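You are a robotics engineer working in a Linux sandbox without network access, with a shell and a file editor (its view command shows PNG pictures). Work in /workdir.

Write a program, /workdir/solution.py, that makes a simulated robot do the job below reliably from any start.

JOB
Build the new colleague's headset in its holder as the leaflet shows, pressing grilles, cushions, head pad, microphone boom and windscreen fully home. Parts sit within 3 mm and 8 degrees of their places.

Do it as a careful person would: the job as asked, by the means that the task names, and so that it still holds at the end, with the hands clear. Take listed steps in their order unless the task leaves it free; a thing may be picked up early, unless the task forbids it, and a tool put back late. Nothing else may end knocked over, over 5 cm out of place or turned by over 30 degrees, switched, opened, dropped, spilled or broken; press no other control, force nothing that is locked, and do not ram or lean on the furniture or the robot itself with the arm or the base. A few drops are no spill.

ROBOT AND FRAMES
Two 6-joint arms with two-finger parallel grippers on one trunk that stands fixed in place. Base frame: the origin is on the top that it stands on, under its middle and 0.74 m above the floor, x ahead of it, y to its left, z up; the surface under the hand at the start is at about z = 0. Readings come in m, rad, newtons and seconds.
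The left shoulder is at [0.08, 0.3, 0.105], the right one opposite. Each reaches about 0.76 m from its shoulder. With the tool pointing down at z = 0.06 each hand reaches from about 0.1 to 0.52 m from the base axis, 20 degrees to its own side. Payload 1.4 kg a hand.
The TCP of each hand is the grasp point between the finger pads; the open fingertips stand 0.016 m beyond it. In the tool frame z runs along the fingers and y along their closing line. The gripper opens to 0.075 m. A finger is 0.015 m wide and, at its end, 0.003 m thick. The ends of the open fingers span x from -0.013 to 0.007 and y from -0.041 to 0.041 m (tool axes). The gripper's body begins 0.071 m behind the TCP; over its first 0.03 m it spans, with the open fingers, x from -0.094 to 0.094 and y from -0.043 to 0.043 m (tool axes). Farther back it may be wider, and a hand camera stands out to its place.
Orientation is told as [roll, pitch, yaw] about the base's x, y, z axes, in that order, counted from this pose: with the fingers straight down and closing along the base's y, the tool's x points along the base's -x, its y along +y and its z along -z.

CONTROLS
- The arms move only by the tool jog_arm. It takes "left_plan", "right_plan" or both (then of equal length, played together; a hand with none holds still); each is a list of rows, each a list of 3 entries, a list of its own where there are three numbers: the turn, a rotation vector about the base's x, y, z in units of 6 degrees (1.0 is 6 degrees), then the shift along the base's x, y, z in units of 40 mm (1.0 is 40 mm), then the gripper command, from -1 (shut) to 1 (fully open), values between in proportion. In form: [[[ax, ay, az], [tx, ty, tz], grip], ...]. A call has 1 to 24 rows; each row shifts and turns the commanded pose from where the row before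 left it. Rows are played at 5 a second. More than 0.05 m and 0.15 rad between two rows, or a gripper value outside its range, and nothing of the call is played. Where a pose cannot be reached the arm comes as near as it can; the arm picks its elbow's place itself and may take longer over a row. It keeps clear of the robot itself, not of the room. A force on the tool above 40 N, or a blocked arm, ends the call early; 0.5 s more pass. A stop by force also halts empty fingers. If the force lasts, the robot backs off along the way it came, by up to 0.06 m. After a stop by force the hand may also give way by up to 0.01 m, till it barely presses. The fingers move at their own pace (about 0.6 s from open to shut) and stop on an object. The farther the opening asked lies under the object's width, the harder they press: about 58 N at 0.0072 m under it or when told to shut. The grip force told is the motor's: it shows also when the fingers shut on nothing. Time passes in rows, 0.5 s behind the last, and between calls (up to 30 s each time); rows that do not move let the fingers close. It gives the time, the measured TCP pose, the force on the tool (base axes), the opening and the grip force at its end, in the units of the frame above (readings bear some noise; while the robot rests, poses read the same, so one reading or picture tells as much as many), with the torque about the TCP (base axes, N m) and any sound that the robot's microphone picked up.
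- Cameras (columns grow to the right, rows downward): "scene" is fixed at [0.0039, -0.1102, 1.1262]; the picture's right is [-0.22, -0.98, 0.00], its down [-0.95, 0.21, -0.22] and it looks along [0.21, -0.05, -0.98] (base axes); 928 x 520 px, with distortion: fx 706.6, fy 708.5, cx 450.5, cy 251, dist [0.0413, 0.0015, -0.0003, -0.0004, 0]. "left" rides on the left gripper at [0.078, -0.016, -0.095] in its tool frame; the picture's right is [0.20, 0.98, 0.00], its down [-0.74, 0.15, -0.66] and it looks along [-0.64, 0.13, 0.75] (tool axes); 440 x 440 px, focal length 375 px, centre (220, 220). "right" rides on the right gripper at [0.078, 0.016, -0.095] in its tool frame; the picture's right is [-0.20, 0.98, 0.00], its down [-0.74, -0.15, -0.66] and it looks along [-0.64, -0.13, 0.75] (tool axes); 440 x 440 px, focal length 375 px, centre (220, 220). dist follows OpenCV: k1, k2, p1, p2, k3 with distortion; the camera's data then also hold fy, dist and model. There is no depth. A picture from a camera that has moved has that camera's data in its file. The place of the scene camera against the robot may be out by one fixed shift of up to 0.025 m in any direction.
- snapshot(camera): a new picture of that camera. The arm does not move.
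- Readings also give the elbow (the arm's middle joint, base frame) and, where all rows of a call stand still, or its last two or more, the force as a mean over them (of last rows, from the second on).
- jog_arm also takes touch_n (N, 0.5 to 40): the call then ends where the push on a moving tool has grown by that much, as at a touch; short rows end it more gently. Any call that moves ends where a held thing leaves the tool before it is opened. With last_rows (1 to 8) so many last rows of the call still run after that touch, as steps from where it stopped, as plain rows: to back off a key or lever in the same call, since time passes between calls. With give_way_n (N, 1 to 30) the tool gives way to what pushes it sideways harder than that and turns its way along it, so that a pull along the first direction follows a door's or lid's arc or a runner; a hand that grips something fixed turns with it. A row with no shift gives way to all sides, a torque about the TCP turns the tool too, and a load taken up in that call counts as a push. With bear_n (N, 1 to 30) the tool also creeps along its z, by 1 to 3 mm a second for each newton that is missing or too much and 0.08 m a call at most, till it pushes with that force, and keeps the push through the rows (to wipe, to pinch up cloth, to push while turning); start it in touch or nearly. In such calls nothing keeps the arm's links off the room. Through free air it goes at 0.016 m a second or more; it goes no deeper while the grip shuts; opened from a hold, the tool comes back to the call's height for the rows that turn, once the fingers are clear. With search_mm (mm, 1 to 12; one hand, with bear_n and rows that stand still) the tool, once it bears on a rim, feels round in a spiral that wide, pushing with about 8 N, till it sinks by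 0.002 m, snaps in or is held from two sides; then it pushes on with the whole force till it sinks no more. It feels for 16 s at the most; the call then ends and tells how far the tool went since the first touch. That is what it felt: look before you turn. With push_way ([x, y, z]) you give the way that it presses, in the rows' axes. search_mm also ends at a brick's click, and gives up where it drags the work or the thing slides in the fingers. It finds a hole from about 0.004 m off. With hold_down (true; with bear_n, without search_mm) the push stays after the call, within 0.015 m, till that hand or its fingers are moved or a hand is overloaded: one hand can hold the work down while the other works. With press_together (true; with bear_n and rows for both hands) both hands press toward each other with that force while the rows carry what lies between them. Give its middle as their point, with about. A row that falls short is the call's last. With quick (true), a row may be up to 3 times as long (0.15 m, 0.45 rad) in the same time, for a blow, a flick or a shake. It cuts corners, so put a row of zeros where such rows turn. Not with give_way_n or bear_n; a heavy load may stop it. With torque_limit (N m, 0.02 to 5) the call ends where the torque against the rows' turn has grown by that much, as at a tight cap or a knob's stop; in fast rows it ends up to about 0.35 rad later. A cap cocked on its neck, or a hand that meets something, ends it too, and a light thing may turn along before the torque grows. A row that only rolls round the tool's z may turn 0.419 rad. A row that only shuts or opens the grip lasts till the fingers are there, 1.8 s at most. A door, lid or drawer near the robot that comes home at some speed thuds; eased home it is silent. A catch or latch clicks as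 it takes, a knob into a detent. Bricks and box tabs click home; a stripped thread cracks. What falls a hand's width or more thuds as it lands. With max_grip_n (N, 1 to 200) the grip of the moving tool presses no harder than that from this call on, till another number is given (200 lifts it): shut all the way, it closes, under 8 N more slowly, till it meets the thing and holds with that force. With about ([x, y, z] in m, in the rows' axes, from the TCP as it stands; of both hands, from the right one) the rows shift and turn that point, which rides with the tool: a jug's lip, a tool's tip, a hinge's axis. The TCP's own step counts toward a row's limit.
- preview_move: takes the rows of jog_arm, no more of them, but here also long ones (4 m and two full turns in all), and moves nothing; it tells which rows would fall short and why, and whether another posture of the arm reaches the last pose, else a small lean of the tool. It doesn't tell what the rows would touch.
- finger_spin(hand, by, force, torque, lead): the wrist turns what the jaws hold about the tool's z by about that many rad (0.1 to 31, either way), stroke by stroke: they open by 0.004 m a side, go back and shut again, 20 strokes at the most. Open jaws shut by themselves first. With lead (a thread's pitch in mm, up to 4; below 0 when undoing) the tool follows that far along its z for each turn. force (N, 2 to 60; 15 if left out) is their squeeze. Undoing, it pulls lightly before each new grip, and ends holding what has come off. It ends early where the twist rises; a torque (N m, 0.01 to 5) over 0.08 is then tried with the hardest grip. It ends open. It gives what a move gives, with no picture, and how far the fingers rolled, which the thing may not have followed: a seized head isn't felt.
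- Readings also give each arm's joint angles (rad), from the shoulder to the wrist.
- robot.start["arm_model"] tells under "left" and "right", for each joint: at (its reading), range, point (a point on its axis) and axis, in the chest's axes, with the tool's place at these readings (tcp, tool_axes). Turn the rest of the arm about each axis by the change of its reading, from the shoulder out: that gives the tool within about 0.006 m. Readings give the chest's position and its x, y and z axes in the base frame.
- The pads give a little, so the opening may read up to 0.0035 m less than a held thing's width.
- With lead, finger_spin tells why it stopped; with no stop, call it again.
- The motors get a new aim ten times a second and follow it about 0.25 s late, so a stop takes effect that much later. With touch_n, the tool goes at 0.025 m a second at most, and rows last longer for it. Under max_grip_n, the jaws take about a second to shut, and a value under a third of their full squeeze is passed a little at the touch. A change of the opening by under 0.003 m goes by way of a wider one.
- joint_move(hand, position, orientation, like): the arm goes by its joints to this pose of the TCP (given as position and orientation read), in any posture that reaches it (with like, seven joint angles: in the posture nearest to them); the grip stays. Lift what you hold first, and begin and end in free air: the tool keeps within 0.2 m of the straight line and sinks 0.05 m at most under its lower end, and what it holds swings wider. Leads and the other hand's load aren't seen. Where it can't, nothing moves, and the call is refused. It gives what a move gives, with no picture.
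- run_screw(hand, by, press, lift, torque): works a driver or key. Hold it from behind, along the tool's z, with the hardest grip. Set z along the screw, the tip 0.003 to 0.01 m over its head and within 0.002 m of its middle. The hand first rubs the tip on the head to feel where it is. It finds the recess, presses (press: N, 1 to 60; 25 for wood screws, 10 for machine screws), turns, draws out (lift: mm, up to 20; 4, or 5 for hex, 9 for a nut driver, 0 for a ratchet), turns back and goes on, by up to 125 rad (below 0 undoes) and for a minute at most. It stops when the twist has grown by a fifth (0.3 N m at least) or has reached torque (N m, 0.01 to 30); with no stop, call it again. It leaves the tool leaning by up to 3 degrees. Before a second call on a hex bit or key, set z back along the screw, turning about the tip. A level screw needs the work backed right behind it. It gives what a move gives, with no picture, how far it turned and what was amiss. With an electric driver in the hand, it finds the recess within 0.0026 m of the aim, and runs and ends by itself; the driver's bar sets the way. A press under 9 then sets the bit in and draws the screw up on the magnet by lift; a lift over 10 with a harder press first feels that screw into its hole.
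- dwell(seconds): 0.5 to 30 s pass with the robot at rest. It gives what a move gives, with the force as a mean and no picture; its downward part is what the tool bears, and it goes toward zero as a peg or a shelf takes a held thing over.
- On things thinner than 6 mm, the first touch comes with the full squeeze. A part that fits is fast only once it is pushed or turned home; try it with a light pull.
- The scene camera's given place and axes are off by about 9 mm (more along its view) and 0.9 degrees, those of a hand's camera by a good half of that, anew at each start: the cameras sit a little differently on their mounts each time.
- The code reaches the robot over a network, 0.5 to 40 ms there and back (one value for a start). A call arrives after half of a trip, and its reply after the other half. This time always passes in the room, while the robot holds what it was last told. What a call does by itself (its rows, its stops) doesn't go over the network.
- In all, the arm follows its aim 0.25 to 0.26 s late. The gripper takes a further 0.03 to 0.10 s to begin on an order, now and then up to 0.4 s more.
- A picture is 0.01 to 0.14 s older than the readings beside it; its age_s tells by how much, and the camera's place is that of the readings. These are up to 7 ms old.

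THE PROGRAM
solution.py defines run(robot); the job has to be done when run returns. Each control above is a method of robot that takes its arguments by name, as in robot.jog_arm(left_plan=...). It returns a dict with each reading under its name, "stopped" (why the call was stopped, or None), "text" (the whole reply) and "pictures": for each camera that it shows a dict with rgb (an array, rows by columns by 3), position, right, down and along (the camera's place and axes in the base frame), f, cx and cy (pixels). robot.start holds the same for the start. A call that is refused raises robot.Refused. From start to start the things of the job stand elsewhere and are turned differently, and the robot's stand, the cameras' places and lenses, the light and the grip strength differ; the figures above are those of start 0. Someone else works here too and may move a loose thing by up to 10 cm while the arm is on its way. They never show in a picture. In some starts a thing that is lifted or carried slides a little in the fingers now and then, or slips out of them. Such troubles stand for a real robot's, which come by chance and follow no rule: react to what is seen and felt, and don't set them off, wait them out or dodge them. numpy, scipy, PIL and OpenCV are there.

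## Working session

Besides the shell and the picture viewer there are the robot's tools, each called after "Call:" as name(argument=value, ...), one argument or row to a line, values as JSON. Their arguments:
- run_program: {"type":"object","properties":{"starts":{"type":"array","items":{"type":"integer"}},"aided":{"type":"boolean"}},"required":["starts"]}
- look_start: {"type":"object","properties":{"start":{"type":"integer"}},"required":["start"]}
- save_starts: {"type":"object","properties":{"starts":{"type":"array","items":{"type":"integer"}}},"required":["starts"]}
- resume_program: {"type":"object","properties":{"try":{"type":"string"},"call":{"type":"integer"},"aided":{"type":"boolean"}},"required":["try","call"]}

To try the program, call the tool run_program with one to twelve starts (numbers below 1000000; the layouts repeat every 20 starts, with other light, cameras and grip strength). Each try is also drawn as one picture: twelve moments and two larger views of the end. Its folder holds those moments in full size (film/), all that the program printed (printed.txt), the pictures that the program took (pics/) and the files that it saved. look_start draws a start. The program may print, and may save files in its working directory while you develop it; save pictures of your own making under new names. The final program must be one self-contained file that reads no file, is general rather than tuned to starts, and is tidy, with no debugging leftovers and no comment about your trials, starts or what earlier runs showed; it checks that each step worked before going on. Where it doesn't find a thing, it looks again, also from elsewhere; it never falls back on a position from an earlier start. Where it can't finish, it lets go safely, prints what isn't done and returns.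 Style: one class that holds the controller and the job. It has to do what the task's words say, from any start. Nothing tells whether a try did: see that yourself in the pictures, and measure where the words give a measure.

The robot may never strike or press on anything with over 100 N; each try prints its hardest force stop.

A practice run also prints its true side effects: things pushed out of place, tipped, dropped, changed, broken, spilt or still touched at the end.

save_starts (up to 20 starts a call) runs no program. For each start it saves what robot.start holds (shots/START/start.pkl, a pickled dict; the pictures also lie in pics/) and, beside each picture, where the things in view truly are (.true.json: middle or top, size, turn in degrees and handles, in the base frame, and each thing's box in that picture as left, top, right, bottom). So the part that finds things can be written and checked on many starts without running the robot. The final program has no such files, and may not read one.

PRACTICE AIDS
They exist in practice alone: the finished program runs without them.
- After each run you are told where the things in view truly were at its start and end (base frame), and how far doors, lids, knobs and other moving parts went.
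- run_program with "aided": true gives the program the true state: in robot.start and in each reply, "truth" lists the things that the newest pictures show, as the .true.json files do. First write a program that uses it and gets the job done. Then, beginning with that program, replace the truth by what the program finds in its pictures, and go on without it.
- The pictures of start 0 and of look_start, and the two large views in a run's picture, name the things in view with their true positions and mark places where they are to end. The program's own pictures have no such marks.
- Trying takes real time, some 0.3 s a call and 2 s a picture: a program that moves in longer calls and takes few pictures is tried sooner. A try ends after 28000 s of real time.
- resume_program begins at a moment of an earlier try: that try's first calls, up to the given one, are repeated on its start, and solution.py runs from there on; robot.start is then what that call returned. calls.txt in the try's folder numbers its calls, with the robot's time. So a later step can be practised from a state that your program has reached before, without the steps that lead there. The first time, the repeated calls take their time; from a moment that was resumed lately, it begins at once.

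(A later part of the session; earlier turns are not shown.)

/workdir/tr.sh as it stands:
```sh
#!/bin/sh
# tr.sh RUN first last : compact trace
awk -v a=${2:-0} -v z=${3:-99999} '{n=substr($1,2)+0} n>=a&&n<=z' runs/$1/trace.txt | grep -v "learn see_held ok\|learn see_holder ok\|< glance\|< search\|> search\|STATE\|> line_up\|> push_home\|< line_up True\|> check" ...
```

Call:
run_program(
  starts=[7,12,15,16,25,29,10,8],
)

```text
start 7: the program ran to its end; ended at 1421 s after 1233 calls; force stops 0; side effects: none; picture: runs/033_start7/film.png
truly, at the start (base frame, m): radio board middle [0.117, -0.179, 0.006], turned -170.0 degrees; headset battery middle [0.539, -0.532, 0.006], turned 63.0 degrees; speaker middle [0.136, 0.036, 0.006], turned 83.0 degrees; speaker middle [0.581, -0.193, 0.006], turned 90.0 degrees; ear cushion middle [0.248, 0.035, 0.013], turned 75.0 degrees; speaker grille middle [0.449, -0.418, 0.005], turned -156.0 degrees; ear cushion middle [0.457, -0.283, 0.013], turned -120.0 degrees; head pad middle [0.41, -0.333, 0.012], turned -32.0 degrees; microphone boom middle [0.273, 0.214, 0.006], turned 11.0 degrees; foam windscreen middle [0.575, -0.411, 0.011], turned 81.0 degrees; headset frame middle [0.378, -0.117, 0.041], turned -45.0 degrees; leaflet middle [0.558, 0.063, 0.133], turned -45.0 degrees
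truly, at the end (base frame, m): radio board middle [0.29, -0.127, 0.049], turned 142.0 degrees; headset battery middle [0.583, -0.225, 0.006], turned -151.0 degrees; speaker middle [0.108, -0.003, 0.006], turned 103.0 degrees; speaker middle [0.181, -0.028, 0.006], turned 143.0 degrees; speaker grille middle [0.099, 0.155, 0.005], turned -122.0 degrees; ear cushion middle [0.248, 0.035, 0.013], turned 75.0 degrees; speaker grille middle [0.449, -0.418, 0.005], turned -156.0 degrees; ear cushion middle [0.457, -0.283, 0.013], turned -120.0 degrees; head pad middle [0.41, -0.333, 0.012], turned -32.0 degrees; microphone boom middle [0.273, 0.214, 0.006], turned 11.0 degrees; foam windscreen middle [0.575, -0.411, 0.011], turned 81.0 degrees; headset frame middle [0.361, -0.121, 0.046], turned -40.0 degrees
Stopped: the speaker doesn't get into its place. Not mounted: speaker, speaker, grille, grille, cushion, cushion, head pad, microphone boom, windscreen
cpu 109

start 12: the program ran to its end; ended at 495 s after 376 calls; force stops 0; side effects: none; picture: runs/033_start12/film.png
truly, at the start (base frame, m): radio board middle [0.136, -0.11, 0.006], turned 172.0 degrees; headset battery middle [0.254, -0.339, 0.006], turned 32.0 degrees; speaker middle [0.247, 0.148, 0.006], turned 19.0 degrees; speaker middle [0.401, -0.434, 0.006], turned 97.0 degrees; speaker grille middle [0.131, 0.007, 0.005], turned -69.0 degrees; ear cushion middle [0.24, 0.253, 0.013], turned 7.0 degrees; speaker grille middle [0.067, -0.498, 0.005], turned -116.0 degrees; ear cushion middle [0.291, -0.616, 0.013], turned -164.0 degrees; head pad middle [0.205, -0.4, 0.012], turned -58.0 degrees; microphone boom middle [0.466, 0.106, 0.006], turned 2.0 degrees; foam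 windscreen middle [0.443, -0.597, 0.011], turned -26.0 degrees; headset frame middle [0.334, -0.2, 0.041], turned -90.0 degrees; leaflet middle [0.577, -0.204, 0.133], turned -88.0 degrees
truly, at the end (base frame, m): speaker grille middle [0.28, -0.251, 0.055], turned -90.0 degrees; ear cushion middle [0.28, -0.151, 0.057], turned 48.0 degrees; speaker grille middle [0.28, -0.151, 0.055], turned 0.0 degrees; ear cushion middle [0.28, -0.251, 0.057], turned -154.0 degrees; head pad middle [0.428, -0.201, 0.044], turned -90.0 degrees; microphone boom middle [0.466, 0.106, 0.006], turned 2.0 degrees; foam windscreen middle [0.443, -0.597, 0.011], turned -26.0 degrees; headset frame middle [0.334, -0.201, 0.041], turned -90.0 degrees
Stopped: the microphone boom lies out of reach. Not mounted: microphone boom, windscreen
cpu 33

start 15: the program ran to its end; ended at 1076 s after 665 calls; force stops 0; side effects: none; picture: runs/033_start15/film.png
truly, at the start (base frame, m): radio board middle [0.423, -0.006, 0.006], turned 64.0 degrees; headset battery middle [0.209, -0.384, 0.006], turned 75.0 degrees; speaker middle [0.264, -0.027, 0.006], turned -60.0 degrees; speaker middle [0.261, -0.481, 0.006], turned 149.0 degrees; speaker grille middle [0.168, -0.008, 0.005], turned -71.0 degrees; ear cushion middle [0.469, 0.169, 0.013], turned 4.0 degrees; speaker grille middle [0.328, -0.688, 0.005], turned -48.0 degrees; ear cushion middle [0.394, -0.451, 0.013], turned -56.0 degrees; head pad middle [0.318, -0.566, 0.012], turned -120.0 degrees; microphone boom middle [0.344, 0.11, 0.006], turned 25.0 degrees; foam windscreen middle [0.457, -0.575, 0.011], turned -27.0 degrees; headset frame middle [0.334, -0.2, 0.041], turned -90.0 degrees
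truly, at the end (base frame, m): speaker grille middle [0.281, -0.15, 0.055], turned -80.0 degrees; ear cushion middle [0.281, -0.25, 0.057], turned -39.0 degrees; speaker grille middle [0.281, -0.25, 0.055], turned -69.0 degrees; ear cushion middle [0.281, -0.15, 0.057], turned -73.0 degrees; microphone boom middle [0.183, -0.151, 0.037], turned -89.0 degrees; foam windscreen middle [0.122, -0.152, 0.037], turned -89.0 degrees; headset frame middle [0.335, -0.2, 0.041], turned -90.0 degrees
cpu 78

start 16: the program ran to its end; ended at 605 s after 459 calls; force stops 0; side effects: none; picture: runs/033_start16/film.png
truly, at the start (base frame, m): radio board middle [0.158, -0.244, 0.006], turned -88.0 degrees; headset battery middle [0.2, -0.293, 0.006], turned -145.0 degrees; speaker middle [0.289, 0.229, 0.006], turned -23.0 degrees; speaker middle [0.03, -0.471, 0.006], turned 110.0 degrees; speaker grille middle [0.214, 0.165, 0.005], turned 19.0 degrees; ear cushion middle [0.162, -0.037, 0.013], turned -17.0 degrees; speaker grille middle [0.268, -0.427, 0.005], turned 15.0 degrees; ear cushion middle [0.133, -0.619, 0.013], turned 46.0 degrees; head pad middle [0.462, -0.517, 0.012], turned -18.0 degrees; microphone boom middle [0.256, 0.035, 0.006], turned 32.0 degrees; foam windscreen middle [0.403, -0.455, 0.011], turned 9.0 degrees
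truly, at the end (base frame, m): speaker middle [0.281, -0.15, 0.052], turned -62.0 degrees; speaker grille middle [0.281, -0.25, 0.055], turned 70.0 degrees; ear cushion middle [0.281, -0.15, 0.057], turned -15.0 degrees; speaker grille middle [0.281, -0.15, 0.055], turned 40.0 degrees; ear cushion middle [0.281, -0.25, 0.057], turned 75.0 degrees; head pad middle [0.429, -0.2, 0.044], turned -91.0 degrees; microphone boom middle [0.183, -0.149, 0.037], turned -91.0 degrees; foam windscreen middle [0.122, -0.149, 0.037], turned -91.0 degrees; headset frame middle [0.335, -0.2, 0.041], turned -90.0 degrees
cpu 38

start 25: the program ran to its end; ended at 1725 s after 1108 calls; force stops 1, the hardest at 40 N; side effects: none; picture: runs/033_start25/film.png
truly, at the start (base frame, m): radio board middle [0.762, 0.395, 0.006], turned -150.0 degrees; headset battery middle [0.132, 0.162, 0.006], turned 72.0 degrees; speaker middle [0.787, 0.318, 0.006], turned -172.0 degrees; speaker middle [0.179, 0.138, 0.006], turned 33.0 degrees; speaker grille middle [0.232, 0.226, 0.005], turned 148.0 degrees; ear cushion middle [0.433, 0.346, 0.013], turned 69.0 degrees; speaker grille middle [0.194, 0.043, 0.005], turned 152.0 degrees; ear cushion middle [-0.026, -0.135, 0.013], turned -147.0 degrees; head pad middle [0.164, -0.054, 0.012], turned 165.0 degrees; microphone boom middle [0.604, 0.237, 0.006], turned -37.0 degrees; foam windscreen middle [0.161, -0.229, 0.011], turned -70.0 degrees; headset frame middle [0.378, 0.117, 0.041], turned -135.0 degrees; leaflet middle [0.558, -0.063, 0.133], turned -135.0 degrees
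truly, at the end (base frame, m): speaker grille middle [0.303, 0.121, 0.055], turned -176.0 degrees; ear cushion middle [0.303, 0.121, 0.057], turned 72.0 degrees; speaker grille middle [0.376, 0.19, 0.055], turned 164.0 degrees; ear cushion middle [0.376, 0.19, 0.057], turned -144.0 degrees; head pad middle [0.441, 0.049, 0.044], turned -136.0 degrees; microphone boom middle [0.307, 0.26, 0.037], turned -136.0 degrees; foam windscreen middle [0.264, 0.303, 0.036], turned -136.0 degrees; headset frame middle [0.377, 0.116, 0.041], turned -136.0 degrees
cpu 140

start 29: the program ran to its end; ended at 802 s after 247 calls; force stops 0; side effects: none; picture: runs/033_start29/film.png
truly, at the start (base frame, m): radio board middle [0.394, 0.318, 0.006], turned -1.0 degrees; headset battery middle [0.036, 0.097, 0.006], turned 94.0 degrees; speaker middle [0.44, 0.486, 0.006], turned -149.0 degrees; speaker middle [0.246, -0.111, 0.006], turned 146.0 degrees; speaker grille middle [0.622, 0.554, 0.005], turned -89.0 degrees; ear cushion middle [0.552, 0.162, 0.013], turned 119.0 degrees; speaker grille middle [0.298, -0.226, 0.005], turned 33.0 degrees; ear cushion middle [0.144, 0.059, 0.013], turned 180.0 degrees; head pad middle [0.167, 0.213, 0.012], turned -159.0 degrees; microphone boom middle [0.578, 0.388, 0.006], turned -63.0 degrees; foam windscreen middle [0.188, -0.06, 0.011], turned -6.0 degrees; leaflet middle [0.558, -0.063, 0.133], turned -135.0 degrees; headset frame middle [0.378, 0.117, 0.041], turned -135.0 degrees
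truly, at the end (base frame, m): radio board middle [0.374, 0.189, 0.041], turned 45.0 degrees; headset battery middle [0.036, 0.097, 0.006], turned 94.0 degrees; speaker middle [0.44, 0.486, 0.006], turned -149.0 degrees; speaker middle [0.246, -0.111, 0.006], turned 146.0 degrees; speaker grille middle [0.622, 0.554, 0.005], turned -89.0 degrees; ear cushion middle [0.552, 0.162, 0.013], turned 119.0 degrees; speaker grille middle [0.298, -0.226, 0.005], turned 33.0 degrees; ear cushion middle [0.144, 0.059, 0.013], turned 180.0 degrees; head pad middle [0.167, 0.213, 0.012], turned -159.0 degrees; microphone boom middle [0.578, 0.388, 0.006], turned -63.0 degrees; foam windscreen middle [0.188, -0.06, 0.011], turned -6.0 degrees; headset frame middle [0.378, 0.116, 0.041], turned -135.0 degrees
Stopped: the battery doesn't get into its place. Not mounted: battery, speaker, speaker, grille, grille, cushion, cushion, head pad, microphone boom, windscreen
cpu 147

start 10: the program ran to its end; ended at 668 s after 484 calls; force stops 0; side effects: none; picture: runs/033_start10/film.png
truly, at the start (base frame, m): radio board middle [0.242, 0.011, 0.006], turned 138.0 degrees; headset battery middle [0.183, -0.41, 0.006], turned 93.0 degrees; speaker middle [0.385, 0.117, 0.006], turned 131.0 degrees; speaker middle [0.159, -0.266, 0.006], turned 141.0 degrees; speaker grille middle [0.14, 0.214, 0.005], turned -69.0 degrees; ear cushion middle [0.483, 0.177, 0.013], turned 140.0 degrees; speaker grille middle [0.135, -0.161, 0.005], turned -65.0 degrees; head pad middle [0.084, -0.466, 0.012], turned 132.0 degrees; microphone boom middle [0.276, 0.138, 0.006], turned 10.0 degrees; foam windscreen middle [0.302, -0.466, 0.011], turned 32.0 degrees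; leaflet middle [0.523, -0.147, 0.133], turned -94.0 degrees; headset frame middle [0.284, -0.15, 0.041], turned -90.0 degrees
truly, at the end (base frame, m): speaker grille middle [0.23, -0.2, 0.055], turned 9.0 degrees; ear cushion middle [0.23, -0.2, 0.057], turned 114.0 degrees; speaker grille middle [0.231, -0.1, 0.055], turned -40.0 degrees; ear cushion middle [0.231, -0.1, 0.057], turned -107.0 degrees; head pad middle [0.378, -0.152, 0.044], turned -91.0 degrees; microphone boom middle [0.134, -0.098, 0.037], turned -91.0 degrees; foam windscreen middle [0.072, -0.097, 0.037], turned -91.0 degrees; headset frame middle [0.285, -0.151, 0.041], turned -91.0 degrees
cpu 40

start 8: the program ran to its end; ended at 957 s after 505 calls; force stops 0; side effects: none; picture: runs/033_start8/film.png
truly, at the start (base frame, m): headset battery middle [0.379, -0.53, 0.006], turned 116.0 degrees; speaker middle [0.017, 0.108, 0.006], turned -12.0 degrees; speaker middle [0.475, -0.317, 0.006], turned 113.0 degrees; speaker grille middle [0.195, -0.03, 0.005], turned 68.0 degrees; ear cushion middle [0.215, 0.07, 0.013], turned 27.0 degrees; speaker grille middle [0.346, -0.417, 0.005], turned -73.0 degrees; ear cushion middle [0.715, -0.195, 0.013], turned 102.0 degrees; head pad middle [0.544, -0.348, 0.012], turned 139.0 degrees; microphone boom middle [0.186, 0.206, 0.006], turned 31.0 degrees; foam windscreen middle [0.665, -0.284, 0.011], turned 22.0 degrees; headset frame middle [0.378, -0.117, 0.041], turned -45.0 degrees; leaflet middle [0.563, 0.057, 0.133], turned -45.0 degrees
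truly, at the end (base frame, m): ear cushion middle [0.304, -0.12, 0.057], turned -36.0 degrees; speaker grille middle [0.375, -0.19, 0.055], turned -25.0 degrees; ear cushion middle [0.715, -0.195, 0.013], turned 102.0 degrees; head pad middle [0.544, -0.348, 0.012], turned 139.0 degrees; microphone boom middle [0.186, 0.206, 0.006], turned 31.0 degrees; foam windscreen middle [0.665, -0.284, 0.011], turned 22.0 degrees; headset frame middle [0.378, -0.117, 0.041], turned -45.0 degrees
Stopped: no cushion was found. Not mounted: cushion, head pad, microphone boom, windscreen
cpu 89
```

```bash
cd /workdir; for s in 7 12 15 16 25 29 10 8; do echo -n "$s: "; grep FEEL runs/033_start$s/trace.txt | head -14 | awk '{printf "%s%s ", $5, ($3=="True"?"":"!")}'; echo; done; grep -h FEEL runs/033_start{7,12}/trace.txt | head -5 | cut -c1-120; for s in 7 12 15 16 25 29 10 8; do grep CHECK runs/033_start$s/trace.txt | head -4 | sed 's/.*CHECK//; s/radio //; s/  */ /g; s/ 0\. 0\. 0\./ /' | tr '\n' '|' ; echo; done; grep -c "HEARD.*pop" runs/033_*/trace.txt | tr '\n' ' '; grep DROP runs/033_*/trace.txt | cut -c1-250
```

```text
7: 1.7 0.1 2.0 1.2 1.4 0.9 0.8 1.0 0.6 0.9 0.8 0.9 0.6 0.5 
12: 3.2 -0.5 0.7 3.6 1.3 1.6 0.2 0.2 0.3 0.0 
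15: 1.9 0.5 1.1 0.7 1.2 -0.3 0.2 -0.1 0.1 0.1 0.9 -1.4 
16: 1.3 0.0 0.9 -0.0! 1.7 0.2 0.9 0.4 0.3 0.2 1.1 -1.3 
25: 0.7 1.9 1.9 0.4 0.5 -0.0 1.1 0.1 -0.0 0.3 0.1 0.4! 0.5! 0.2 
29: 0.5 
10: 1.0 -0.4 0.6 0.9 0.4 0.2 0.4 0.1 -0.2 0.3 0.4 0.5 -0.9 
8: 1.3 -0.3 0.9 2.4 0.4 0.1 0.1 
[24]   FEEL True shift 1.7 tip now 0.7 F [0.4, -2.1, 11.0] mount [ 0.  -0.  -0.1]
[94]   FEEL True shift 0.1 tip now 0.3 F [0.2, -1.1, 6.8] mount [ 0. -0. -0.]
[181]   FEEL True shift 2.0 tip now 1.1 F [-0.3, 1.4, 8.6] mount [ 0.  -0.  -0.1]
[227]   FEEL True shift 1.2 tip now 3.3 F [-2.4, -0.1, 5.2] mount [ 0. -0. -0.]
[266]   FEEL True shift 1.4 tip now 1.4 F [0.4, 0.4, 7.1] mount [ 0.1 -0.  -0.1]
 board 0.63 71 [ 0.5 -0.2 0. -0.1 0. 10.6]| battery 0.17 46 [-1.1 -3.3 0. -0.1 -0. 20.4]|
 board 0.59 65 [-0.4 -0.2 0. -0.1 -0.1 16.6]| battery 0.72 46 [ 0.3 0.7 0. -0.1 -0.1 6.7]| speaker 0.58 152 [-0.1 0.4 0. -0.1 -0.1 1.1]| speaker 0.57 142 [-0. 0.2 0. -0.1 -0.2 0.2]|
 board 0.49 58 [ 0.9 1.9 0. -0. -0. -15.5]| battery 0.67 43 [-0.1 0.5 0. -0. -0. -7.9]| speaker 0.66 134 [ 0.2 -0.5 0. -0. -0.1 5.5]| speaker 0.65 144 [-0.5 -0.5 0. -0. -0.1 -0.2]|
 board 0.71 71 [ 0.4 0.5 0. -0.1 -0.1 1.7]| battery 0.70 44 [ 0. 0.6 0. -0.1 -0.1 -14.3]| speaker 0.62 127 [-0.2 -0.3 0. -0.1 -0.1 0.5]| speaker 0.67 139 [ 0. 0.4 0. -0.2 -0.2 7.1]|
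 board 0.58 68 [ -0.2 -0.2 0. 0.1 -0. -23.5]| battery 0.56 41 [0.2 0.5 0. 0.2 0. 0.1]| speaker 0.61 163 [-0.1 0.2 0. 0.2 0. 1.5]| speaker 0.66 152 [-0.6 0.4 0. 0.2 -0. 9. ]|
 board 0.59 69 [ 0.2 1 -0. -18.9]|
 board 0.63 66 [-0.2 -0.1 0. -0. -0.1 13.2]| battery 0.63 44 [ 0.2 -0.6 0. -0.1 -0. -0.7]| speaker 0.69 140 [-0.5 -0.1 0. -0. -0. -4. ]| speaker 0.57 136 [-0.2 0.2 0. -0. -0.1 1.7]|
 board 0.59 61 [-0.3 -0.1 0. -0. 0. 29.3]| battery 0.69 41 [ 0.2 0. 0. -0.1 -0. -37.7]| speaker 0.59 140 [-0. 0.2 0. -0.1 -0. -1.5]| speaker 0.66 127 [-0.2 0.5 0. -0. -0.1 -2.3]|
runs/033_start10/trace.txt:0 runs/033_start12/trace.txt:0 runs/033_start15/trace.txt:0 runs/033_start16/trace.txt:0 runs/033_start25/trace.txt:0 runs/033_start29/trace.txt:0 runs/033_start7/trace.txt:0 runs/033_start8/trace.txt:0 runs/033_start12/trace.txt:[165]   DROP grille stopped in row 13 (right hand): the held thing left the tool; the commanded pose is now the measured one w 20.9 [ 0.271 -0.123  0.076] inH [-0.01   0.07   0.076] 
```

```bash
cd /workdir && ./tr.sh 033_start7 12 130 | cut -c1-110 | head -90
```

```text
[12] learn see_fingers WIDE 0.61 sup 0.61 n 226 surp 0 [ 0. 0. 0. 0.3 0.1 -0.5]
[12] < calibrate True
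[12] > carry_out radio board
glance [12] [14]
[16] > pick right radio board
[20] learn see_part ok sup 0.54 n 93 surp 0 [ 0.3 -0.5 0.1 -0.5 1.3 -2.9]
[22] learn see_part ok sup 0.47 n 94 surp 1 [ 0.5 -0.4 0.1 -0.8 2.5 -2.9]
[23] press 2 F [ 0.4 -2.1 11. ]
[24] FEEL True shift 1.7 tip now 0.7 F [0.4, -2.1, 11.0] mount [ 0. -0. -0.1]
[32] < pick True
[32] > mount right radio board
[34] learn see_held WIDE 0.45 sup 0.61 n 37 surp 0 [ 0.2 0.4 1.3 -56. 12.5 4. ]
[34] work True [ 1. -0.9 21.8 -50. 0.9 6.4] w 11.3
[36] work True [-0.7 -1.2 6.1 -3.4 5.3 -0.8] w 11.3
[38] work True [ -0.7 -2.4 4.8 0.3 4.4 -18. ] w 11.3
[40] work True [-0.6 0.4 3.7 16.3 4.5 -9.3] w 11.3
[42] work True [ -0.1 -0.2 3.6 9.3 0.7 -13.6] w 11.3
[43] press 0 F [-0.1 0. 4.3]
[44] work True [-0.3 -1. -0.2 3.9 0.2 1.3] w 11.3
[44] < push_home True
[48] CHECK radio board 0.63 71 [ 0.5 -0.2 0. -0.1 0. 10.6]
[48] < mount True
[48] < carry_out None
[48] > carry_out battery
glance [48] [50]
[50] > calibrate left
[54] learn see_fingers ok sup 0.70 n 232 surp 2 [ 1.5 -3. 1.7 3.8 -0.6 10.6]
[54] learn see_holder NO sup 0.13 n 755 surp 2 [ -1.1 4.5 2.7 -12.7 -21.5 36.7]
[54] learn see_holder WIDE 0.07 sup 0.71 n 755 surp 4 [-18.8 13.4 -1.2 -42.3 -43.1 -14.5]
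[56] learn see_fingers WIDE 0.59 sup 0.59 n 201 surp 0 [ 0. 0.1 0.1 0.3 -2.1 1.6]
[58] learn see_fingers ok sup 0.67 n 244 surp 0 [ 0. -0. 0.1 0.8 0.6 0.4]
[60] learn see_fingers ok sup 0.82 n 233 surp 0 [ 0. -0.1 0.1 0.8 0. 0.5]
[60] < calibrate True
glance [62] [66]
[70] > drag battery
[73] learn see_part ok sup 0.63 n 60 surp 0 [ 0.2 0.2 -1.1 -0.6 0.4 1.8]
[75] press 0 F [-0.8 1.6 0.6]
[76] press 0 F [ 0.2 -0.5 0. ]
[77] press 0 F [ 2.9 -1. 0.9]
[78] press 0 F [ 2.1 -0.6 0.5]
[79] press 0 F [ 0.9 -0.7 -0.1]
[80] press 0 F [ 2. -1.1 0.6]
[81] press 0 F [-0.7 -0.1 -0.1]
[82] press 0 F [ 2.1 -1.1 1.2]
[84] < drag None
glance [84]
[86] > pick right battery
[90] learn see_part ok sup 0.60 n 63 surp 0 [ 0.1 0.1 0.2 -0.1 -5.4 6.1]
[92] learn see_part ok sup 0.65 n 68 surp 0 [-0.1 -0.3 -0.4 0.1 2.7 -2.7]
[93] press 2 F [ 0.2 -1.1 6.8]
[94] FEEL True shift 0.1 tip now 0.3 F [0.2, -1.1, 6.8] mount [ 0. -0. -0.]
[98] < pick True
[98] > mount right battery
[100] work True [ 0.2 -0.9 20.7 7.6 -1.5 -12.2] w 12.0
[102] work True [-0.3 0.1 9.2 -5.1 -2.8 3.2] w 12.0
[104] learn see_held WIDE 0.49 sup 0.55 n 22 surp 0 [ -0. 0.3 -0.6 -30.1 4.9 -0.2]
[104] work True [ -2.7 1.6 7. -28.6 10.9 6.3] w 12.0
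[106] work True [ 0.8 -1.8 8.5 -21.8 -17.1 -2.8] w 12.0
[108] work True [ 0.8 0.6 6.3 -12.4 -15.3 -6. ] w 12.0
[110] learn see_held WIDE 0.50 sup 0.57 n 28 surp 0 [ -0. 0. -0.6 -38.2 3.8 3.2]
[110] work True [ -1. 1.9 5.7 -49.7 -3.8 3.2] w 12.0
[112] learn see_held WIDE 0.34 sup 0.44 n 28 surp 0 [ 0.1 0.1 0.7 27.5 -2.9 -2.6]
[112] work True [ 0.5 -2.7 5.8 10.2 -14. -12.5] w 12.0
[114] work True [ 0.4 -2.2 5.7 9.9 -5.7 -8.1] w 12.0
[116] press 0 F [ 0.9 -1. 6. ]
[117] work True [ 0.5 -2. 5.3 5.2 -11.5 -9.9] w 12.0
[118] press 2 F [ 0.6 -0.2 8.3]
[119] work True [ 0.5 -1.9 5.2 4.1 -9.1 -7.8] w 12.0
[120] press 4 F [ 1.4 -1.2 9.8]
[121] work True [ 0.5 -1.8 5. 3.4 -11. -7.8] w 12.0
[121] < push_home False
[124] work True [ 1.7 -2.2 19.3 -0.4 -11.3 -5.2] w 12.0
[126] work True [ 0.9 -0.1 8.4 -10.2 -5.5 1.4] w 12.0
[128] work True [ 0.3 0.2 6.2 -17.9 -0.1 10.4] w 12.0
[130] learn see_held WIDE 0.42 sup 0.56 n 28 surp 0 [ -0.1 0.1 -1.4 -47.7 3.7 7.3]
[130] work True [ 0.6 1.7 5.3 -66.5 1.7 2.8] w 12.0
```

```bash
cd /workdir && ls && wc -l src/*.py && cat src/1_geometry.py src/2_shapes.py
```

```text
__pycache__
aims.py
ba.py
ba0.py
ba_band.py
ba_boom.py
ba_views.py
calls.py
collect.py
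detgal.py
dettest.py
dev.py
devrun.py
devview.py
ed.py
exp.py
explib.py
feas.py
finger.pkl
fitfinger.py
fitholder.py
fitparts.py
gal.py
gr.py
headset.py
holder.pkl
kin.py
lastpics.py
mk.sh
mkstate.py
parts.pkl
pics
pics.py
poses0.pkl
prev.py
reachmap.py
rectv.py
refit.py
rep.py
replay.py
runs
shim.py
shots
show.py
slides.py
solution.py
src
src_ctx4
src_ctx5
start0
surveys.py
survtest.py
svlib.py
t.py
tools.py
tr.sh
v
vis.py
zoom.py
  118 src/1_geometry.py
  259 src/2_shapes.py
  238 src/3_pictures.py
  346 src/4_control.py
  207 src/5_seeing.py
  273 src/6_handling.py
  143 src/7_building.py
    4 src/9_run.py
 1588 total
"""Builds the headset in its holder, step by step as the leaflet shows."""
from types import SimpleNamespace as Record

import cv2
import numpy as np
from scipy.sparse.csgraph import dijkstra
from scipy.spatial.transform import Rotation

MM = 1e-3
DEG = np.pi / 180
UP = np.array([0.0, 0.0, 1.0])
DOWN = np.diag([-1.0, 1.0, -1.0, 1.0])


# ---------------------------------------------------------------- poses (4 x 4, also stacked)

def pose(p=(0, 0, 0), R=np.eye(3)):
    p = np.asarray(p, float)
    T = np.zeros(np.broadcast_shapes(p.shape[:-1], R.shape[:-2]) + (4, 4))
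    T[..., :3, :3], T[..., :3, 3], T[..., 3, 3] = R, p, 1
    return T


def turn(vector):
    vector = np.array(vector, float)
    return Rotation.from_rotvec(vector.reshape(-1, 3)).as_matrix().reshape(vector.shape + (3,))


def spun(axis, angles):
    return pose(R=turn(np.multiply.outer(angles, np.eye(3)[axis])))


def flat(x, y, yaw=0.0, z=0.0):
    return pose(np.stack(np.broadcast_arrays(x, y, z), -1)) @ spun(2, yaw)


def heading(T):
    return np.arctan2(T[..., 1, 0], T[..., 0, 0])


def inverse(T):
    R = np.swapaxes(T[..., :3, :3], -1, -2)
    return pose(-(R @ T[..., :3, 3:])[..., 0], R)


def carry(T, points):
    return np.asarray(points, float) @ np.swapaxes(T[..., :3, :3], -1, -2) + T[..., None, :3, 3]


def shifted(T, way):
    return pose(T[..., :3, 3] + way, T[..., :3, :3])


def nudge(T, step):
    """T shifted by step[:3] and turned about its own origin by step[3:], in the outer axes."""
    return pose(T[..., :3, 3] + step[..., :3], turn(step[..., 3:]) @ T[..., :3, :3])


def step_between(A, B):
    R = B[..., :3, :3] @ np.swapaxes(A[..., :3, :3], -1, -2)
    vector = Rotation.from_matrix(R.reshape(-1, 3, 3)).as_rotvec().reshape(R.shape[:-1])
    return np.concatenate([B[..., :3, 3] - A[..., :3, 3], vector], -1)


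def distance(A, B):
    return np.linalg.norm(A[..., :3, 3] - B[..., :3, 3], axis=-1)


def spread(shift, angle):
    """The covariance of a nudge with these deviations along and about the three axes."""
    return np.diag(np.square(np.r_[np.broadcast_to(shift, 3), np.broadcast_to(angle, 3)]))


# ---------------------------------------------------------------- kinematics

JOINTS = [0, 1, 3, 4, 5, 6]
SHOULDER_OFFSET, WRIST_OFFSET, WRIST = 0.02, 0.0739, (-0.0441, 0.0, -0.1663)


def arm_model(given, chest):
    axis = np.array(given["axis"])[JOINTS]
    return Record(at=np.array(given["at"])[JOINTS], limits=np.array(given["range"])[JOINTS],
                  point=np.array(given["point"])[JOINTS] + chest, axis=axis / np.linalg.norm(axis, axis=1)[:, None],
                  tool=pose(np.add(given["tcp"], chest), Rotation.from_matrix(given["tool_axes"]).as_matrix().T))


def forward(model, q):
    """The tool's pose, a point on each joint's axis and the Jacobian at these joint angles."""
    R, t, points, axes = np.eye(3), np.zeros(np.shape(q)[:-1] + (3,)), [], []
    for point, axis, angle in zip(model.point, model.axis, np.moveaxis(q - model.at, -1, 0)):
        K = np.cross(np.eye(3), axis)
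        points.append(R @ point + t)
        R = R @ (np.eye(3) + np.multiply.outer(np.sin(angle), K) + np.multiply.outer(1 - np.cos(angle), K @ K))
        axes.append(R @ axis)
        t = points[-1] - R @ point
    tool, points, axes = pose(t, R) @ model.tool, np.stack(points, -2), np.stack(axes, -2)
    jacobian = np.concatenate([np.cross(axes, tool[..., None, :3, 3] - points), axes], -1)
    return Record(tool=tool, points=points, axes=axes, jacobian=np.swapaxes(jacobian, -1, -2))


def backward(model, T, offsets=0.0):
    """Joint readings for tool poses, and how far they stay from the joints' limits (below 0: out of reach)."""
    upper, fore = np.diff(model.point[1:4], axis=0)
    crook = model.at[1] + model.at[2] - np.arctan2(np.hypot(*fore[:2]), fore[2])
    upper, fore = np.linalg.norm(upper), np.linalg.norm(fore)
    mirror = np.diag([1, np.sign(model.axis[0, 2]), 1, 1])
    T = mirror @ shifted(T, -np.r_[model.point[0, :2], model.point[1, 2]]) @ mirror
    x, y, z = np.moveaxis(carry(T, [WRIST])[..., 0, :], -1, 0)
    yaw = np.arctan2(y, x)
    R = spun(2, -yaw) @ T
    pitch = np.arctan2(R[..., 0, 2], R[..., 2, 2]) % (2 * np.pi)
    r, z = np.hypot(x, y) - SHOULDER_OFFSET - WRIST_OFFSET * np.sin(pitch), z - WRIST_OFFSET * np.cos(pitch)
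    bend = np.arccos(np.clip((r * r + z * z - upper ** 2 - fore ** 2) / (2 * upper * fore), -1, 1))
    shoulder = np.arctan2(r, z) - np.arctan2(fore * np.sin(bend), upper + fore * np.cos(bend))
    q = np.stack([yaw, shoulder, bend + crook, pitch - shoulder - bend - crook,
                  np.arccos(np.clip(R[..., 1, 2], -1, 1)), np.arctan2(R[..., 1, 0], R[..., 1, 1])], -1) - offsets
    room = np.minimum(q - model.limits[:, 0], model.limits[:, 1] - q).min(-1)
    return q, np.minimum(room, (bend - 0.2) / 2)


# ---------------------------------------------------------------- shapes (given in mm)

# A tone is the mix of log red, green and blue that is higher inside a piece than around it.
TONES = {"dark": (-.4, -.4, -.4), "light": (.4, .4, .4), "warm": (2, 0, -2), "green": (-1, 2, -1),
         "blue": (-1.5, 0, 1.5), "red": (1.5, -1.5, 0), "orange": (1, 0, -1), "any": (0, 0, 0)}


def piece(points, tone, layer, facing=None):
    """A convex piece. Pieces of one layer merge, a higher layer hides a lower one. With facing
    (a direction and a cosine) it shows only from that side."""
    return Record(points=np.asarray(points, float) * MM, tone=tone, layer=layer, facing=facing)


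def placed(shape, T, lift=0):
    return [Record(points=carry(T, p.points), tone=p.tone, layer=p.layer + lift,
                   facing=p.facing and (T[:3, :3] @ p.facing[0], p.facing[1])) for p in shape]


def box(xs, ys, zs):
    return np.array([(x, y, z) for x in xs for y in ys for z in zs], float)


def rounded_box(xs, ys, zs, radius):
    sides = box(*[(-1, 1)] * 3)
    ways = box(*[(0, 1)] * 3)[1:]
    return np.vstack([box(xs, ys, zs) + sides * radius * (way / np.linalg.norm(way) - 1) for way in ways])


def lathe(profile, centre=(0, 0, 0), axis=2, sides=48):
    """The rings (radius, height) of a round body."""
    a = np.arange(sides) * 2 * np.pi / sides
    rings = [np.c_[r * np.cos(a), r * np.sin(a), np.full(sides, h)] for r, h in profile]
    return np.roll(np.vstack(rings), axis - 2, axis=1) + centre


def ring(radius, z=0, centre=(0, 0, 0), count=12):
    return lathe([(radius, z)], centre, sides=count)


def finger_shape(opening):
    tip = [(6, .1, 16), (-6, .1, 16), (6.2, 2.9, 16), (-6, 2, 16)]
    mid = [(7.2, 0, -11), (6.4, 7.6, -11), (-28.5, .7, -11), (-28.5, 3, -11)]
    top = [(10, 1, -38), (6.9, 18.5, -38), (-52.5, 2.7, -38), (-52.5, 10, -38)]
    root = [(14, 0, -52), (14, 21, -52), (-90, 0, -52), (-90, 10, -52)]
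    return [piece((np.array(points) + (0, opening / 2 / MM, 0)) * (1, side, 1), tone, 1)
            for side in (-1, 1) for points, tone in ((tip + mid, "dark"), (mid + top, "dark"), (top + root, None))]


# The holder's frame has its origin on the table midway between the cups; x points to the band's top.
CUP = 50
BAND = np.array([(35.4, 58.2), (53.9, 69), (78.1, 77), (103.4, 80.1), (117.4, 78), (131.9, 70.8),
                 (144.3, 58.2), (150.9, 43.8), (152.7, 30.3)])
BAND = np.r_[BAND, BAND[::-1] * (1, -1)]
PLATE_SHAPE = [piece(rounded_box((-35.7, 169.3), (-99.8, 99.8), (0, 30), 2.5), "warm", 1)]


def frame_shape():
    """The headset's band and the socket for the boom."""
    shape = [piece(box((-46.6, -25), (CUP - 7.5, CUP + 7.5), (31.1, 43.5)), "dark", 2),
             piece(lathe([(3, -46.6)], (0, CUP, 37), axis=0, sides=24), "light", 3, ((-1, 0, 0), 0.2))]
    for a, b in zip(BAND, BAND[1:]):
        across = (b - a)[::-1] * (1, -1) * 2.3 / np.linalg.norm(b - a)
        shape.append(piece([(*(p + k * across), z) for p in (a, b) for k in (-1, 1) for z in (30.4, 51.4)], "dark", 2))
    return shape


def cup_shape(side, depth):
    """A cup; depth counts the parts in it, which hide more and more of it."""
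    shape = [piece(lathe([(28.8, 30), (28.8, 44.3)]), "dark", 2), piece(lathe([(25.5, 44), (25.5, 50)]), "dark", 2)]
    if depth < 3:
        shape += [piece(lathe([(25.5, 50)]), "light", 3), piece(lathe([(22.3, 50)]), "dark", 4)]
        for T in spun(2, np.arange(45, 360, 90) * DEG):
            shape += [piece(carry(T, box((18.4, 22.6), (-2.6, 2.6), (50,))), "light", 7),
                      piece(carry(T, box((15.9, 18.4), (-2.6, 2.6), (46,))), "light", 6)]
    if depth < 2:
        x, y = (8.4, 12.4) if side > 0 else (6.9, 12.9)
        for k in (-1, 1):
            shape += [piece(box((k * x, k * (x + 3)), (-8, 8), (36.9,)), "light", 5, ((.3 * k, 0, .95), 0.8)),
                      piece(box((-5, 5), (k * y, k * (y + 3)), (36.9,)), "light", 5, ((0, .3 * k, .95), 0.8))]
        shape.append(piece(ring(3, 34.2, count=16), "green" if side > 0 else "blue", 5, (UP, 0.7)))
    return placed(shape, pose((0, side * CUP * MM, 0)))


# The cups' walls in segments, to tell which of them stand between a camera and a part.
CUP_WALLS = [piece(carry(T, box(xs, ys, (40, 50))), None, 1) for side in (-1, 1)
             for xs, ys, first, pitch in (((22.3, 25.5), (-4.5, 4.5), 0, 20), ((17.5, 22.6), (-2.6, 2.6), 45, 90))
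             for T in flat(0, side * CUP, np.arange(first, 360, pitch) * DEG)]


def grille_shape():
    holes = np.vstack([ring(4.71 * k, 0, count=max(6 * k, 1)) for k in range(4)])
    return [piece(lathe([(25.6, 0), (25.5, 8.5), (23.7, 10)]), "any", 1)] + [
        piece(ring(1.24, 10, hole, 10), "dark", 2, (UP, 0.2)) for hole in holes]


def line(xs, y, z):
    return box(np.linspace(*xs, 6), np.atleast_1d(y), (z,))


HOLDER_MARKS = [("pale", box((60, 90, 120), (-35, 0, 35), (30,))),
                ("dark", np.r_[ring(22, 46, (0, CUP, 0), 8), ring(22, 46, (0, -CUP, 0), 8)]),
                ("thing", line((-25, 155), (-90, 90), 30)), ("pale", box((-25, -10, 5, 20), (-8, 8), (30,))),
                ("near dark", np.c_[BAND, np.full(len(BAND), 42)]),
                ("not thing", np.r_[line((-25, 155), (-125, 125), 0), box((-65,), (-80, -40, 0, 80), (0,))])]

# The leaflet's frame has its origin at the middle of its lower edge; x points behind it.
LEAFLET_FACE = spun(1, 30 * DEG)
LEAFLET_SHAPE = [piece(carry(LEAFLET_FACE, box((0, 2), (-210, 210), (0, 305))), "any", 1)]
LEAFLET_MARKS = [(colour, carry(LEAFLET_FACE, box((0,), ys, zs))) for colour, ys, zs in (
    ("pale", np.linspace(-150, 150, 6), (20, 45, 100, 200)), ("pale", (-195,), (15, 40, 70, 110, 170, 240)),
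    ("pale", (195,), (15, 40, 70, 110, 170, 240)), ("not pale", (-228, 228), (10, 30, 60, 100, 150)))]
LEAFLET_MARKS.append(("table", box((-18,), (-200, -175, -150, -125, 125, 150, 175, 200), (0,))))


PADS, TIPS = np.array([0, 0, 0.012]), np.array([0, 0, 0.016])
RAKE_TILTS = np.radians([-30, 0, 20, 32, 42, 49, 54, 58, 61])
TILTS = np.radians([0, 8, -8, 16, -16, 24, -24, 31])


def part_kind(name, size, shape, marks, pinch, width, yaws=(0,), spins=(0,), sides=(0,), lying=False):
    """A kind of part. Its frame lies at the middle of its foot, or on its axis (x) where it lies on its side.
    marks: the colours that give it away; pinch: where the fingers' ends take it; width: how wide it is there;
    yaws: the turns that look different; spins: the turns about its axis that change nothing;
    sides: the turns of the hand from which it may be taken."""
    size = np.array(size) * MM
    raised = np.outer(4 * np.cos(TILTS) + 6 * abs(np.sin(TILTS)) - 4, UP)
    grips = pose((pinch + raised) * MM) @ spun(2, np.radians(sides))[:, None] @ spun(1, -TILTS) @ DOWN @ pose(-PADS)
    return Record(name=name, size=size, shape=shape, marks=marks, grips=grips.reshape(-1, 4, 4), width=width * MM,
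                  wide=min(width + 22, 75) * MM, ajar=(width + 3 + width // 10) * MM,
                  yaws=np.radians(yaws), spins=spun(0 if lying else 2, np.radians(spins)), lying=lying,
                  round=size[0] == size[1], rest=size[2] / 2 * lying, nose=size * (lying / 2, 0, 0),
                  middle=pose((0, 0, size[2] / 2 * (not lying))))


ANY_TURN, HALF_TURN, ANY_ROLL = range(0, 360, 10), (0, 180), range(-50, 51, 10)
BOARD = part_kind(
    "radio board", (24, 16, 11),
    [piece(box((-12, 12), (-8, 8), (0, 2)), "green", 1), piece(box((-7.35, 7.35), (-5.75, 5.75), (2, 10.6)), "green", 1),
     piece(box((-7.35, 7.35), (-5.75, 5.75), (10.6,)), "light", 2, (UP, 0.1))],
    [("green", ring(4, 8)), ("table", ring(24))], (-2, 0, 10), 12, range(0, 180, 20), HALF_TURN)
BATTERY = part_kind(
    "battery", (25, 13, 11), [piece(rounded_box((-12.5, 12.5), (-6.5, 6.5), (0, 11), 1.5), "blue", 1)],
    [("blue", ring(4, 7)), ("table", ring(24))], (-2, 0, 10), 13, range(0, 180, 20), HALF_TURN)
SPEAKER = part_kind(
    "speaker", (36, 36, 11),
    [piece(lathe([(18, .9), (18, 9.3), (17.5, 11)]), "any", 1), piece(ring(15.6, 11.2, count=48), "orange", 2)],
    [("orange", np.r_[ring(6, 11), ring(12, 11)]), ("not orange", ring(20, 11)), ("table", ring(31))],
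    (0, 0, 10), 36, spins=ANY_TURN)
GRILLE = part_kind(
    "grille", (51, 51, 10), grille_shape(),
    [("grey", ring(20, 10)), ("table", ring(37)), ("thing", ring(8, 10)), ("not orange", ring(8, 10))],
    (0, 0, 7.5), 51, range(0, 60, 15), ANY_TURN)
CUSHION = part_kind(
    "cushion", (58, 58, 26), [piece(lathe([(28.7, 0), (29, 4), (29, 18), (28.3, 22), (25.7, 25), (22, 26)]), "dark", 1)],
    [("dark", ring(22, 20)), ("table", ring(47)), ("not dark", ring(36))], (0, 0, 14), 58, spins=ANY_TURN)
PAD = part_kind(
    "head pad", (52, 23, 24),
    [piece(box((-25.6, 25.6), (0, 11.5), (21.5, 24)), "any", 2), piece(box((-25.6, 25.6), (8.4, 11.5), (1, 24)), "any", 2),
     piece(box((-25.6, 25.6), (0, 11.5), (24,)), "any", 3, (UP, 0.1)),
     piece(rounded_box((-26, 26), (-11.5, 2.5), (0, 23.6), 3.6), "red", 2)],
    [("red", line((-20, 20), -6, 22)), ("not red", line((-20, 20), 6, 24)), ("thing", line((-20, 20), 6, 24)),
     ("table", np.r_[line((-24, 24), (-30, 30), 0), box((-42, 42), (-8, 8), (0,))])], (0, 0, 13), 23, ANY_TURN, sides=HALF_TURN)
BOOM = part_kind(
    "microphone boom", (129, 12, 12),
    [piece(lathe([(1.7, 50.4), (1.7, 61.3), (0.6, 63.7)], axis=0, sides=16), "warm", 1),
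     piece(lathe([(3.8, 22.4), (5.9, 26.2), (5.9, 50.4)], axis=0, sides=24), "dark", 2),
     piece(lathe([(3.1, -43.3), (3.1, 22.4)], axis=0, sides=16), "warm", 2),
     piece(lathe([(4.1, -66.4), (6, -64), (6, -46.3), (4, -43.3)], axis=0, sides=24), "warm", 2)],
    [("dark", line((29, 47), 0, 0)), ("table", line((-60, 50), (-17, 17), -3)), ("near thing", line((-60, 10), 0, 0)),
     ("not dark", line((-60, -44), 0, 2)), ("table", box((-78, 76), (-4, 4), (-3,)))],
    (34, 0, 0.5), 12, range(0, 360, 5), ANY_ROLL, HALF_TURN, lying=True)
WINDSCREEN = part_kind(
    "windscreen", (30, 23, 23),
    [piece(lathe([(3.2, -15), (6.8, -13), (9.4, -10), (10.8, -6), (11.2, -1), (10.8, 5), (10.5, 10), (8.8, 14.2)],
                 axis=0, sides=32), "orange", 1),
     piece(lathe([(6, 14.2)], axis=0, sides=24), "dark", 2, ((1, 0, 0), 0.25))],
    [("orange", ring(6, 2)), ("not orange", ring(20)), ("table", ring(29, -8))],
    (0, 0, -2), 22.5, range(0, 360, 30), ANY_ROLL, HALF_TURN, lying=True)
KINDS = (BOARD, BATTERY, SPEAKER, GRILLE, CUSHION, PAD, BOOM, WINDSCREEN)


def step(kind, place, stroke, forces, poke=None, yaw=0, way=-UP, lean=45, wobble=0):
    """place, yaw: a part's seat in the holder's frame; stroke, way: how far and which way it goes in; forces: the
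    pushes (N) to try in turn; lean: how far the hand may lean there; wobble: by how much a stuck part is rocked.
    Parts that snap in have a poke: where on them the fingertips can press, and how far apart."""
    x, y, z = np.array(place) * MM
    return Record(kind=kind, seat=flat(x, y, yaw * DEG, z), stroke=stroke * MM, way=np.array(way, float), forces=forces,
                  snaps=poke is not None, poke=poke and np.array(poke) * MM, lean=lean * DEG, wobble=wobble * DEG)


GENTLY, FIRMLY = (0, 2, 4), (0, 3, 6, 9, 12, 15, 18, 21)
STEPS = [step(BOARD, (0, CUP, 34), 3, GENTLY, yaw=90, lean=12), step(BATTERY, (0, -CUP, 34), 3, GENTLY, yaw=90, lean=12),
         *[step(SPEAKER, (0, y, 46), 4, GENTLY, lean=26) for y in (CUP, -CUP)],
         *[step(GRILLE, (0, y, 50), 7, FIRMLY, (0, 0, 10, 6)) for y in (CUP, -CUP)],
         *[step(CUSHION, (0, y, 44.3), 16, FIRMLY, (0, 0, 26, 42)) for y in (CUP, -CUP)],
         step(PAD, (147.2, 0, 32), 19.5, FIRMLY, (0, 5, 24, 4), yaw=-90),
         step(BOOM, (-97.2, CUP, 37), 13.5, FIRMLY, (-71, 0, -4, 2), way=(1, 0, 0)),
         step(WINDSCREEN, (-159, CUP, 37), 20, (0, 3, 5, *[7] * 5, *[10] * 6), (-19, 0, -4, 2), way=(1, 0, 0), wobble=4.5)]


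# ---------------------------------------------------------------- room taken by things

def solid(T, size, rounding=0.0):
    """A box around T whose upright edges are rounded."""
    return Record(back=inverse(T), half=np.array(size) / 2 - (rounding, rounding, 0), rounding=rounding)


TRUNK = [solid(pose(), (0.11, 0.11, 0.16), 0.055), solid(pose((-0.04, 0, 0.3)), (0.14, 0.07, 0.5))]


FOOT_PLATE = np.array([80, 205, 6])


def part_solid(kind, T):
    return solid(T @ kind.middle, kind.size, kind.size[0] / 2 * kind.round)


def gaps(solids, points):
    """The distance of each point from the nearest solid."""
    least = np.full(points.shape[:-1], 1.0)
    for s in solids:
        x, y, z = np.moveaxis(abs(points @ s.back[:3, :3].T + s.back[:3, 3]) - s.half, -1, 0)
        side = np.hypot(np.maximum(x, 0), np.maximum(y, 0)) + np.minimum(np.maximum(x, y), 0) - s.rounding
        least = np.minimum(least, np.hypot(np.maximum(side, 0), np.maximum(z, 0)) + np.minimum(np.maximum(side, z), 0))
    return least


def hand_balls(side, opening):
    """Balls (x, y, z, radius) in the tool's frame: those of the fingers, and those of the rest of the hand."""
    rows = ((4.5, -4.5, 2, 14.5, 1.5), (4.5, -10, 3, 9, 2), (4, -15, 4, 3, 2.4), (3.5, -20, 4, -4, 2.8), (3, -25, 5, -11, 3.4),
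            (2, -31, 4, -18, 4.6), (2, -36, 5, -26, 6), (1, -45, 4, -35, 8), (0, -56, 4, -45, 10))
    finger = np.array([(x, radius + opening / 2 / MM, z, radius) for front, back, count, z, thick in rows
                       for x, radius in np.linspace((front, thick), (back, max(1.5, thick / 2)), count)]) * MM
    body = [(x, y, -78, 22) for x in (-78, -44, -10) for y in (-24, 24)]
    body += [(78, 16 * side, -95, 27), (35, 8 * side, -112, 14), (-44, 0, -120, 40), (-44, 0, -165, 40)]
    return np.r_[finger, finger * (1, -1, 1, 1)], np.array(body) * MM


def link_balls(points):
    """Balls along an arm's links, from the foot to the wrist, given the points on its joints' axes."""
    centres = [points[..., a, :] * (1 - t) + points[..., a + 1, :] * t
               for a, ts in ((0, (-0.7, 0)), (1, (0, 0.2, 0.4, 0.6, 0.8)), (2, (0, 0.25, 0.5, 0.75)), (3, (0, 1))) for t in ts]
    return np.stack(centres, -2), np.array([42, 48, 52, 35, 35, 35, 40, 50, 45, 42, 42, 45, 42]) * MM


def arm_balls(model, side, q):
    """Centres and radii of the balls that make up a whole arm, the fingers as one."""
    state, body = forward(model, q), np.r_[hand_balls(side, 0)[1], [(-0.015, 0, -0.025, 0.05)]]
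    links, radii = link_balls(state.points)
    return np.r_[links, carry(state.tool, body[:, :3])], np.r_[radii, body[:, 3]]


def part_balls(kind):
    radius = kind.size[1:].min() / 2
    spans = [np.linspace(-1, 1, int(np.ceil(half / radius))) * (half - radius) for half in kind.size / 2]
    centres = carry(kind.middle, box(*spans))
    return np.c_[centres, np.full(len(centres), radius)]
```

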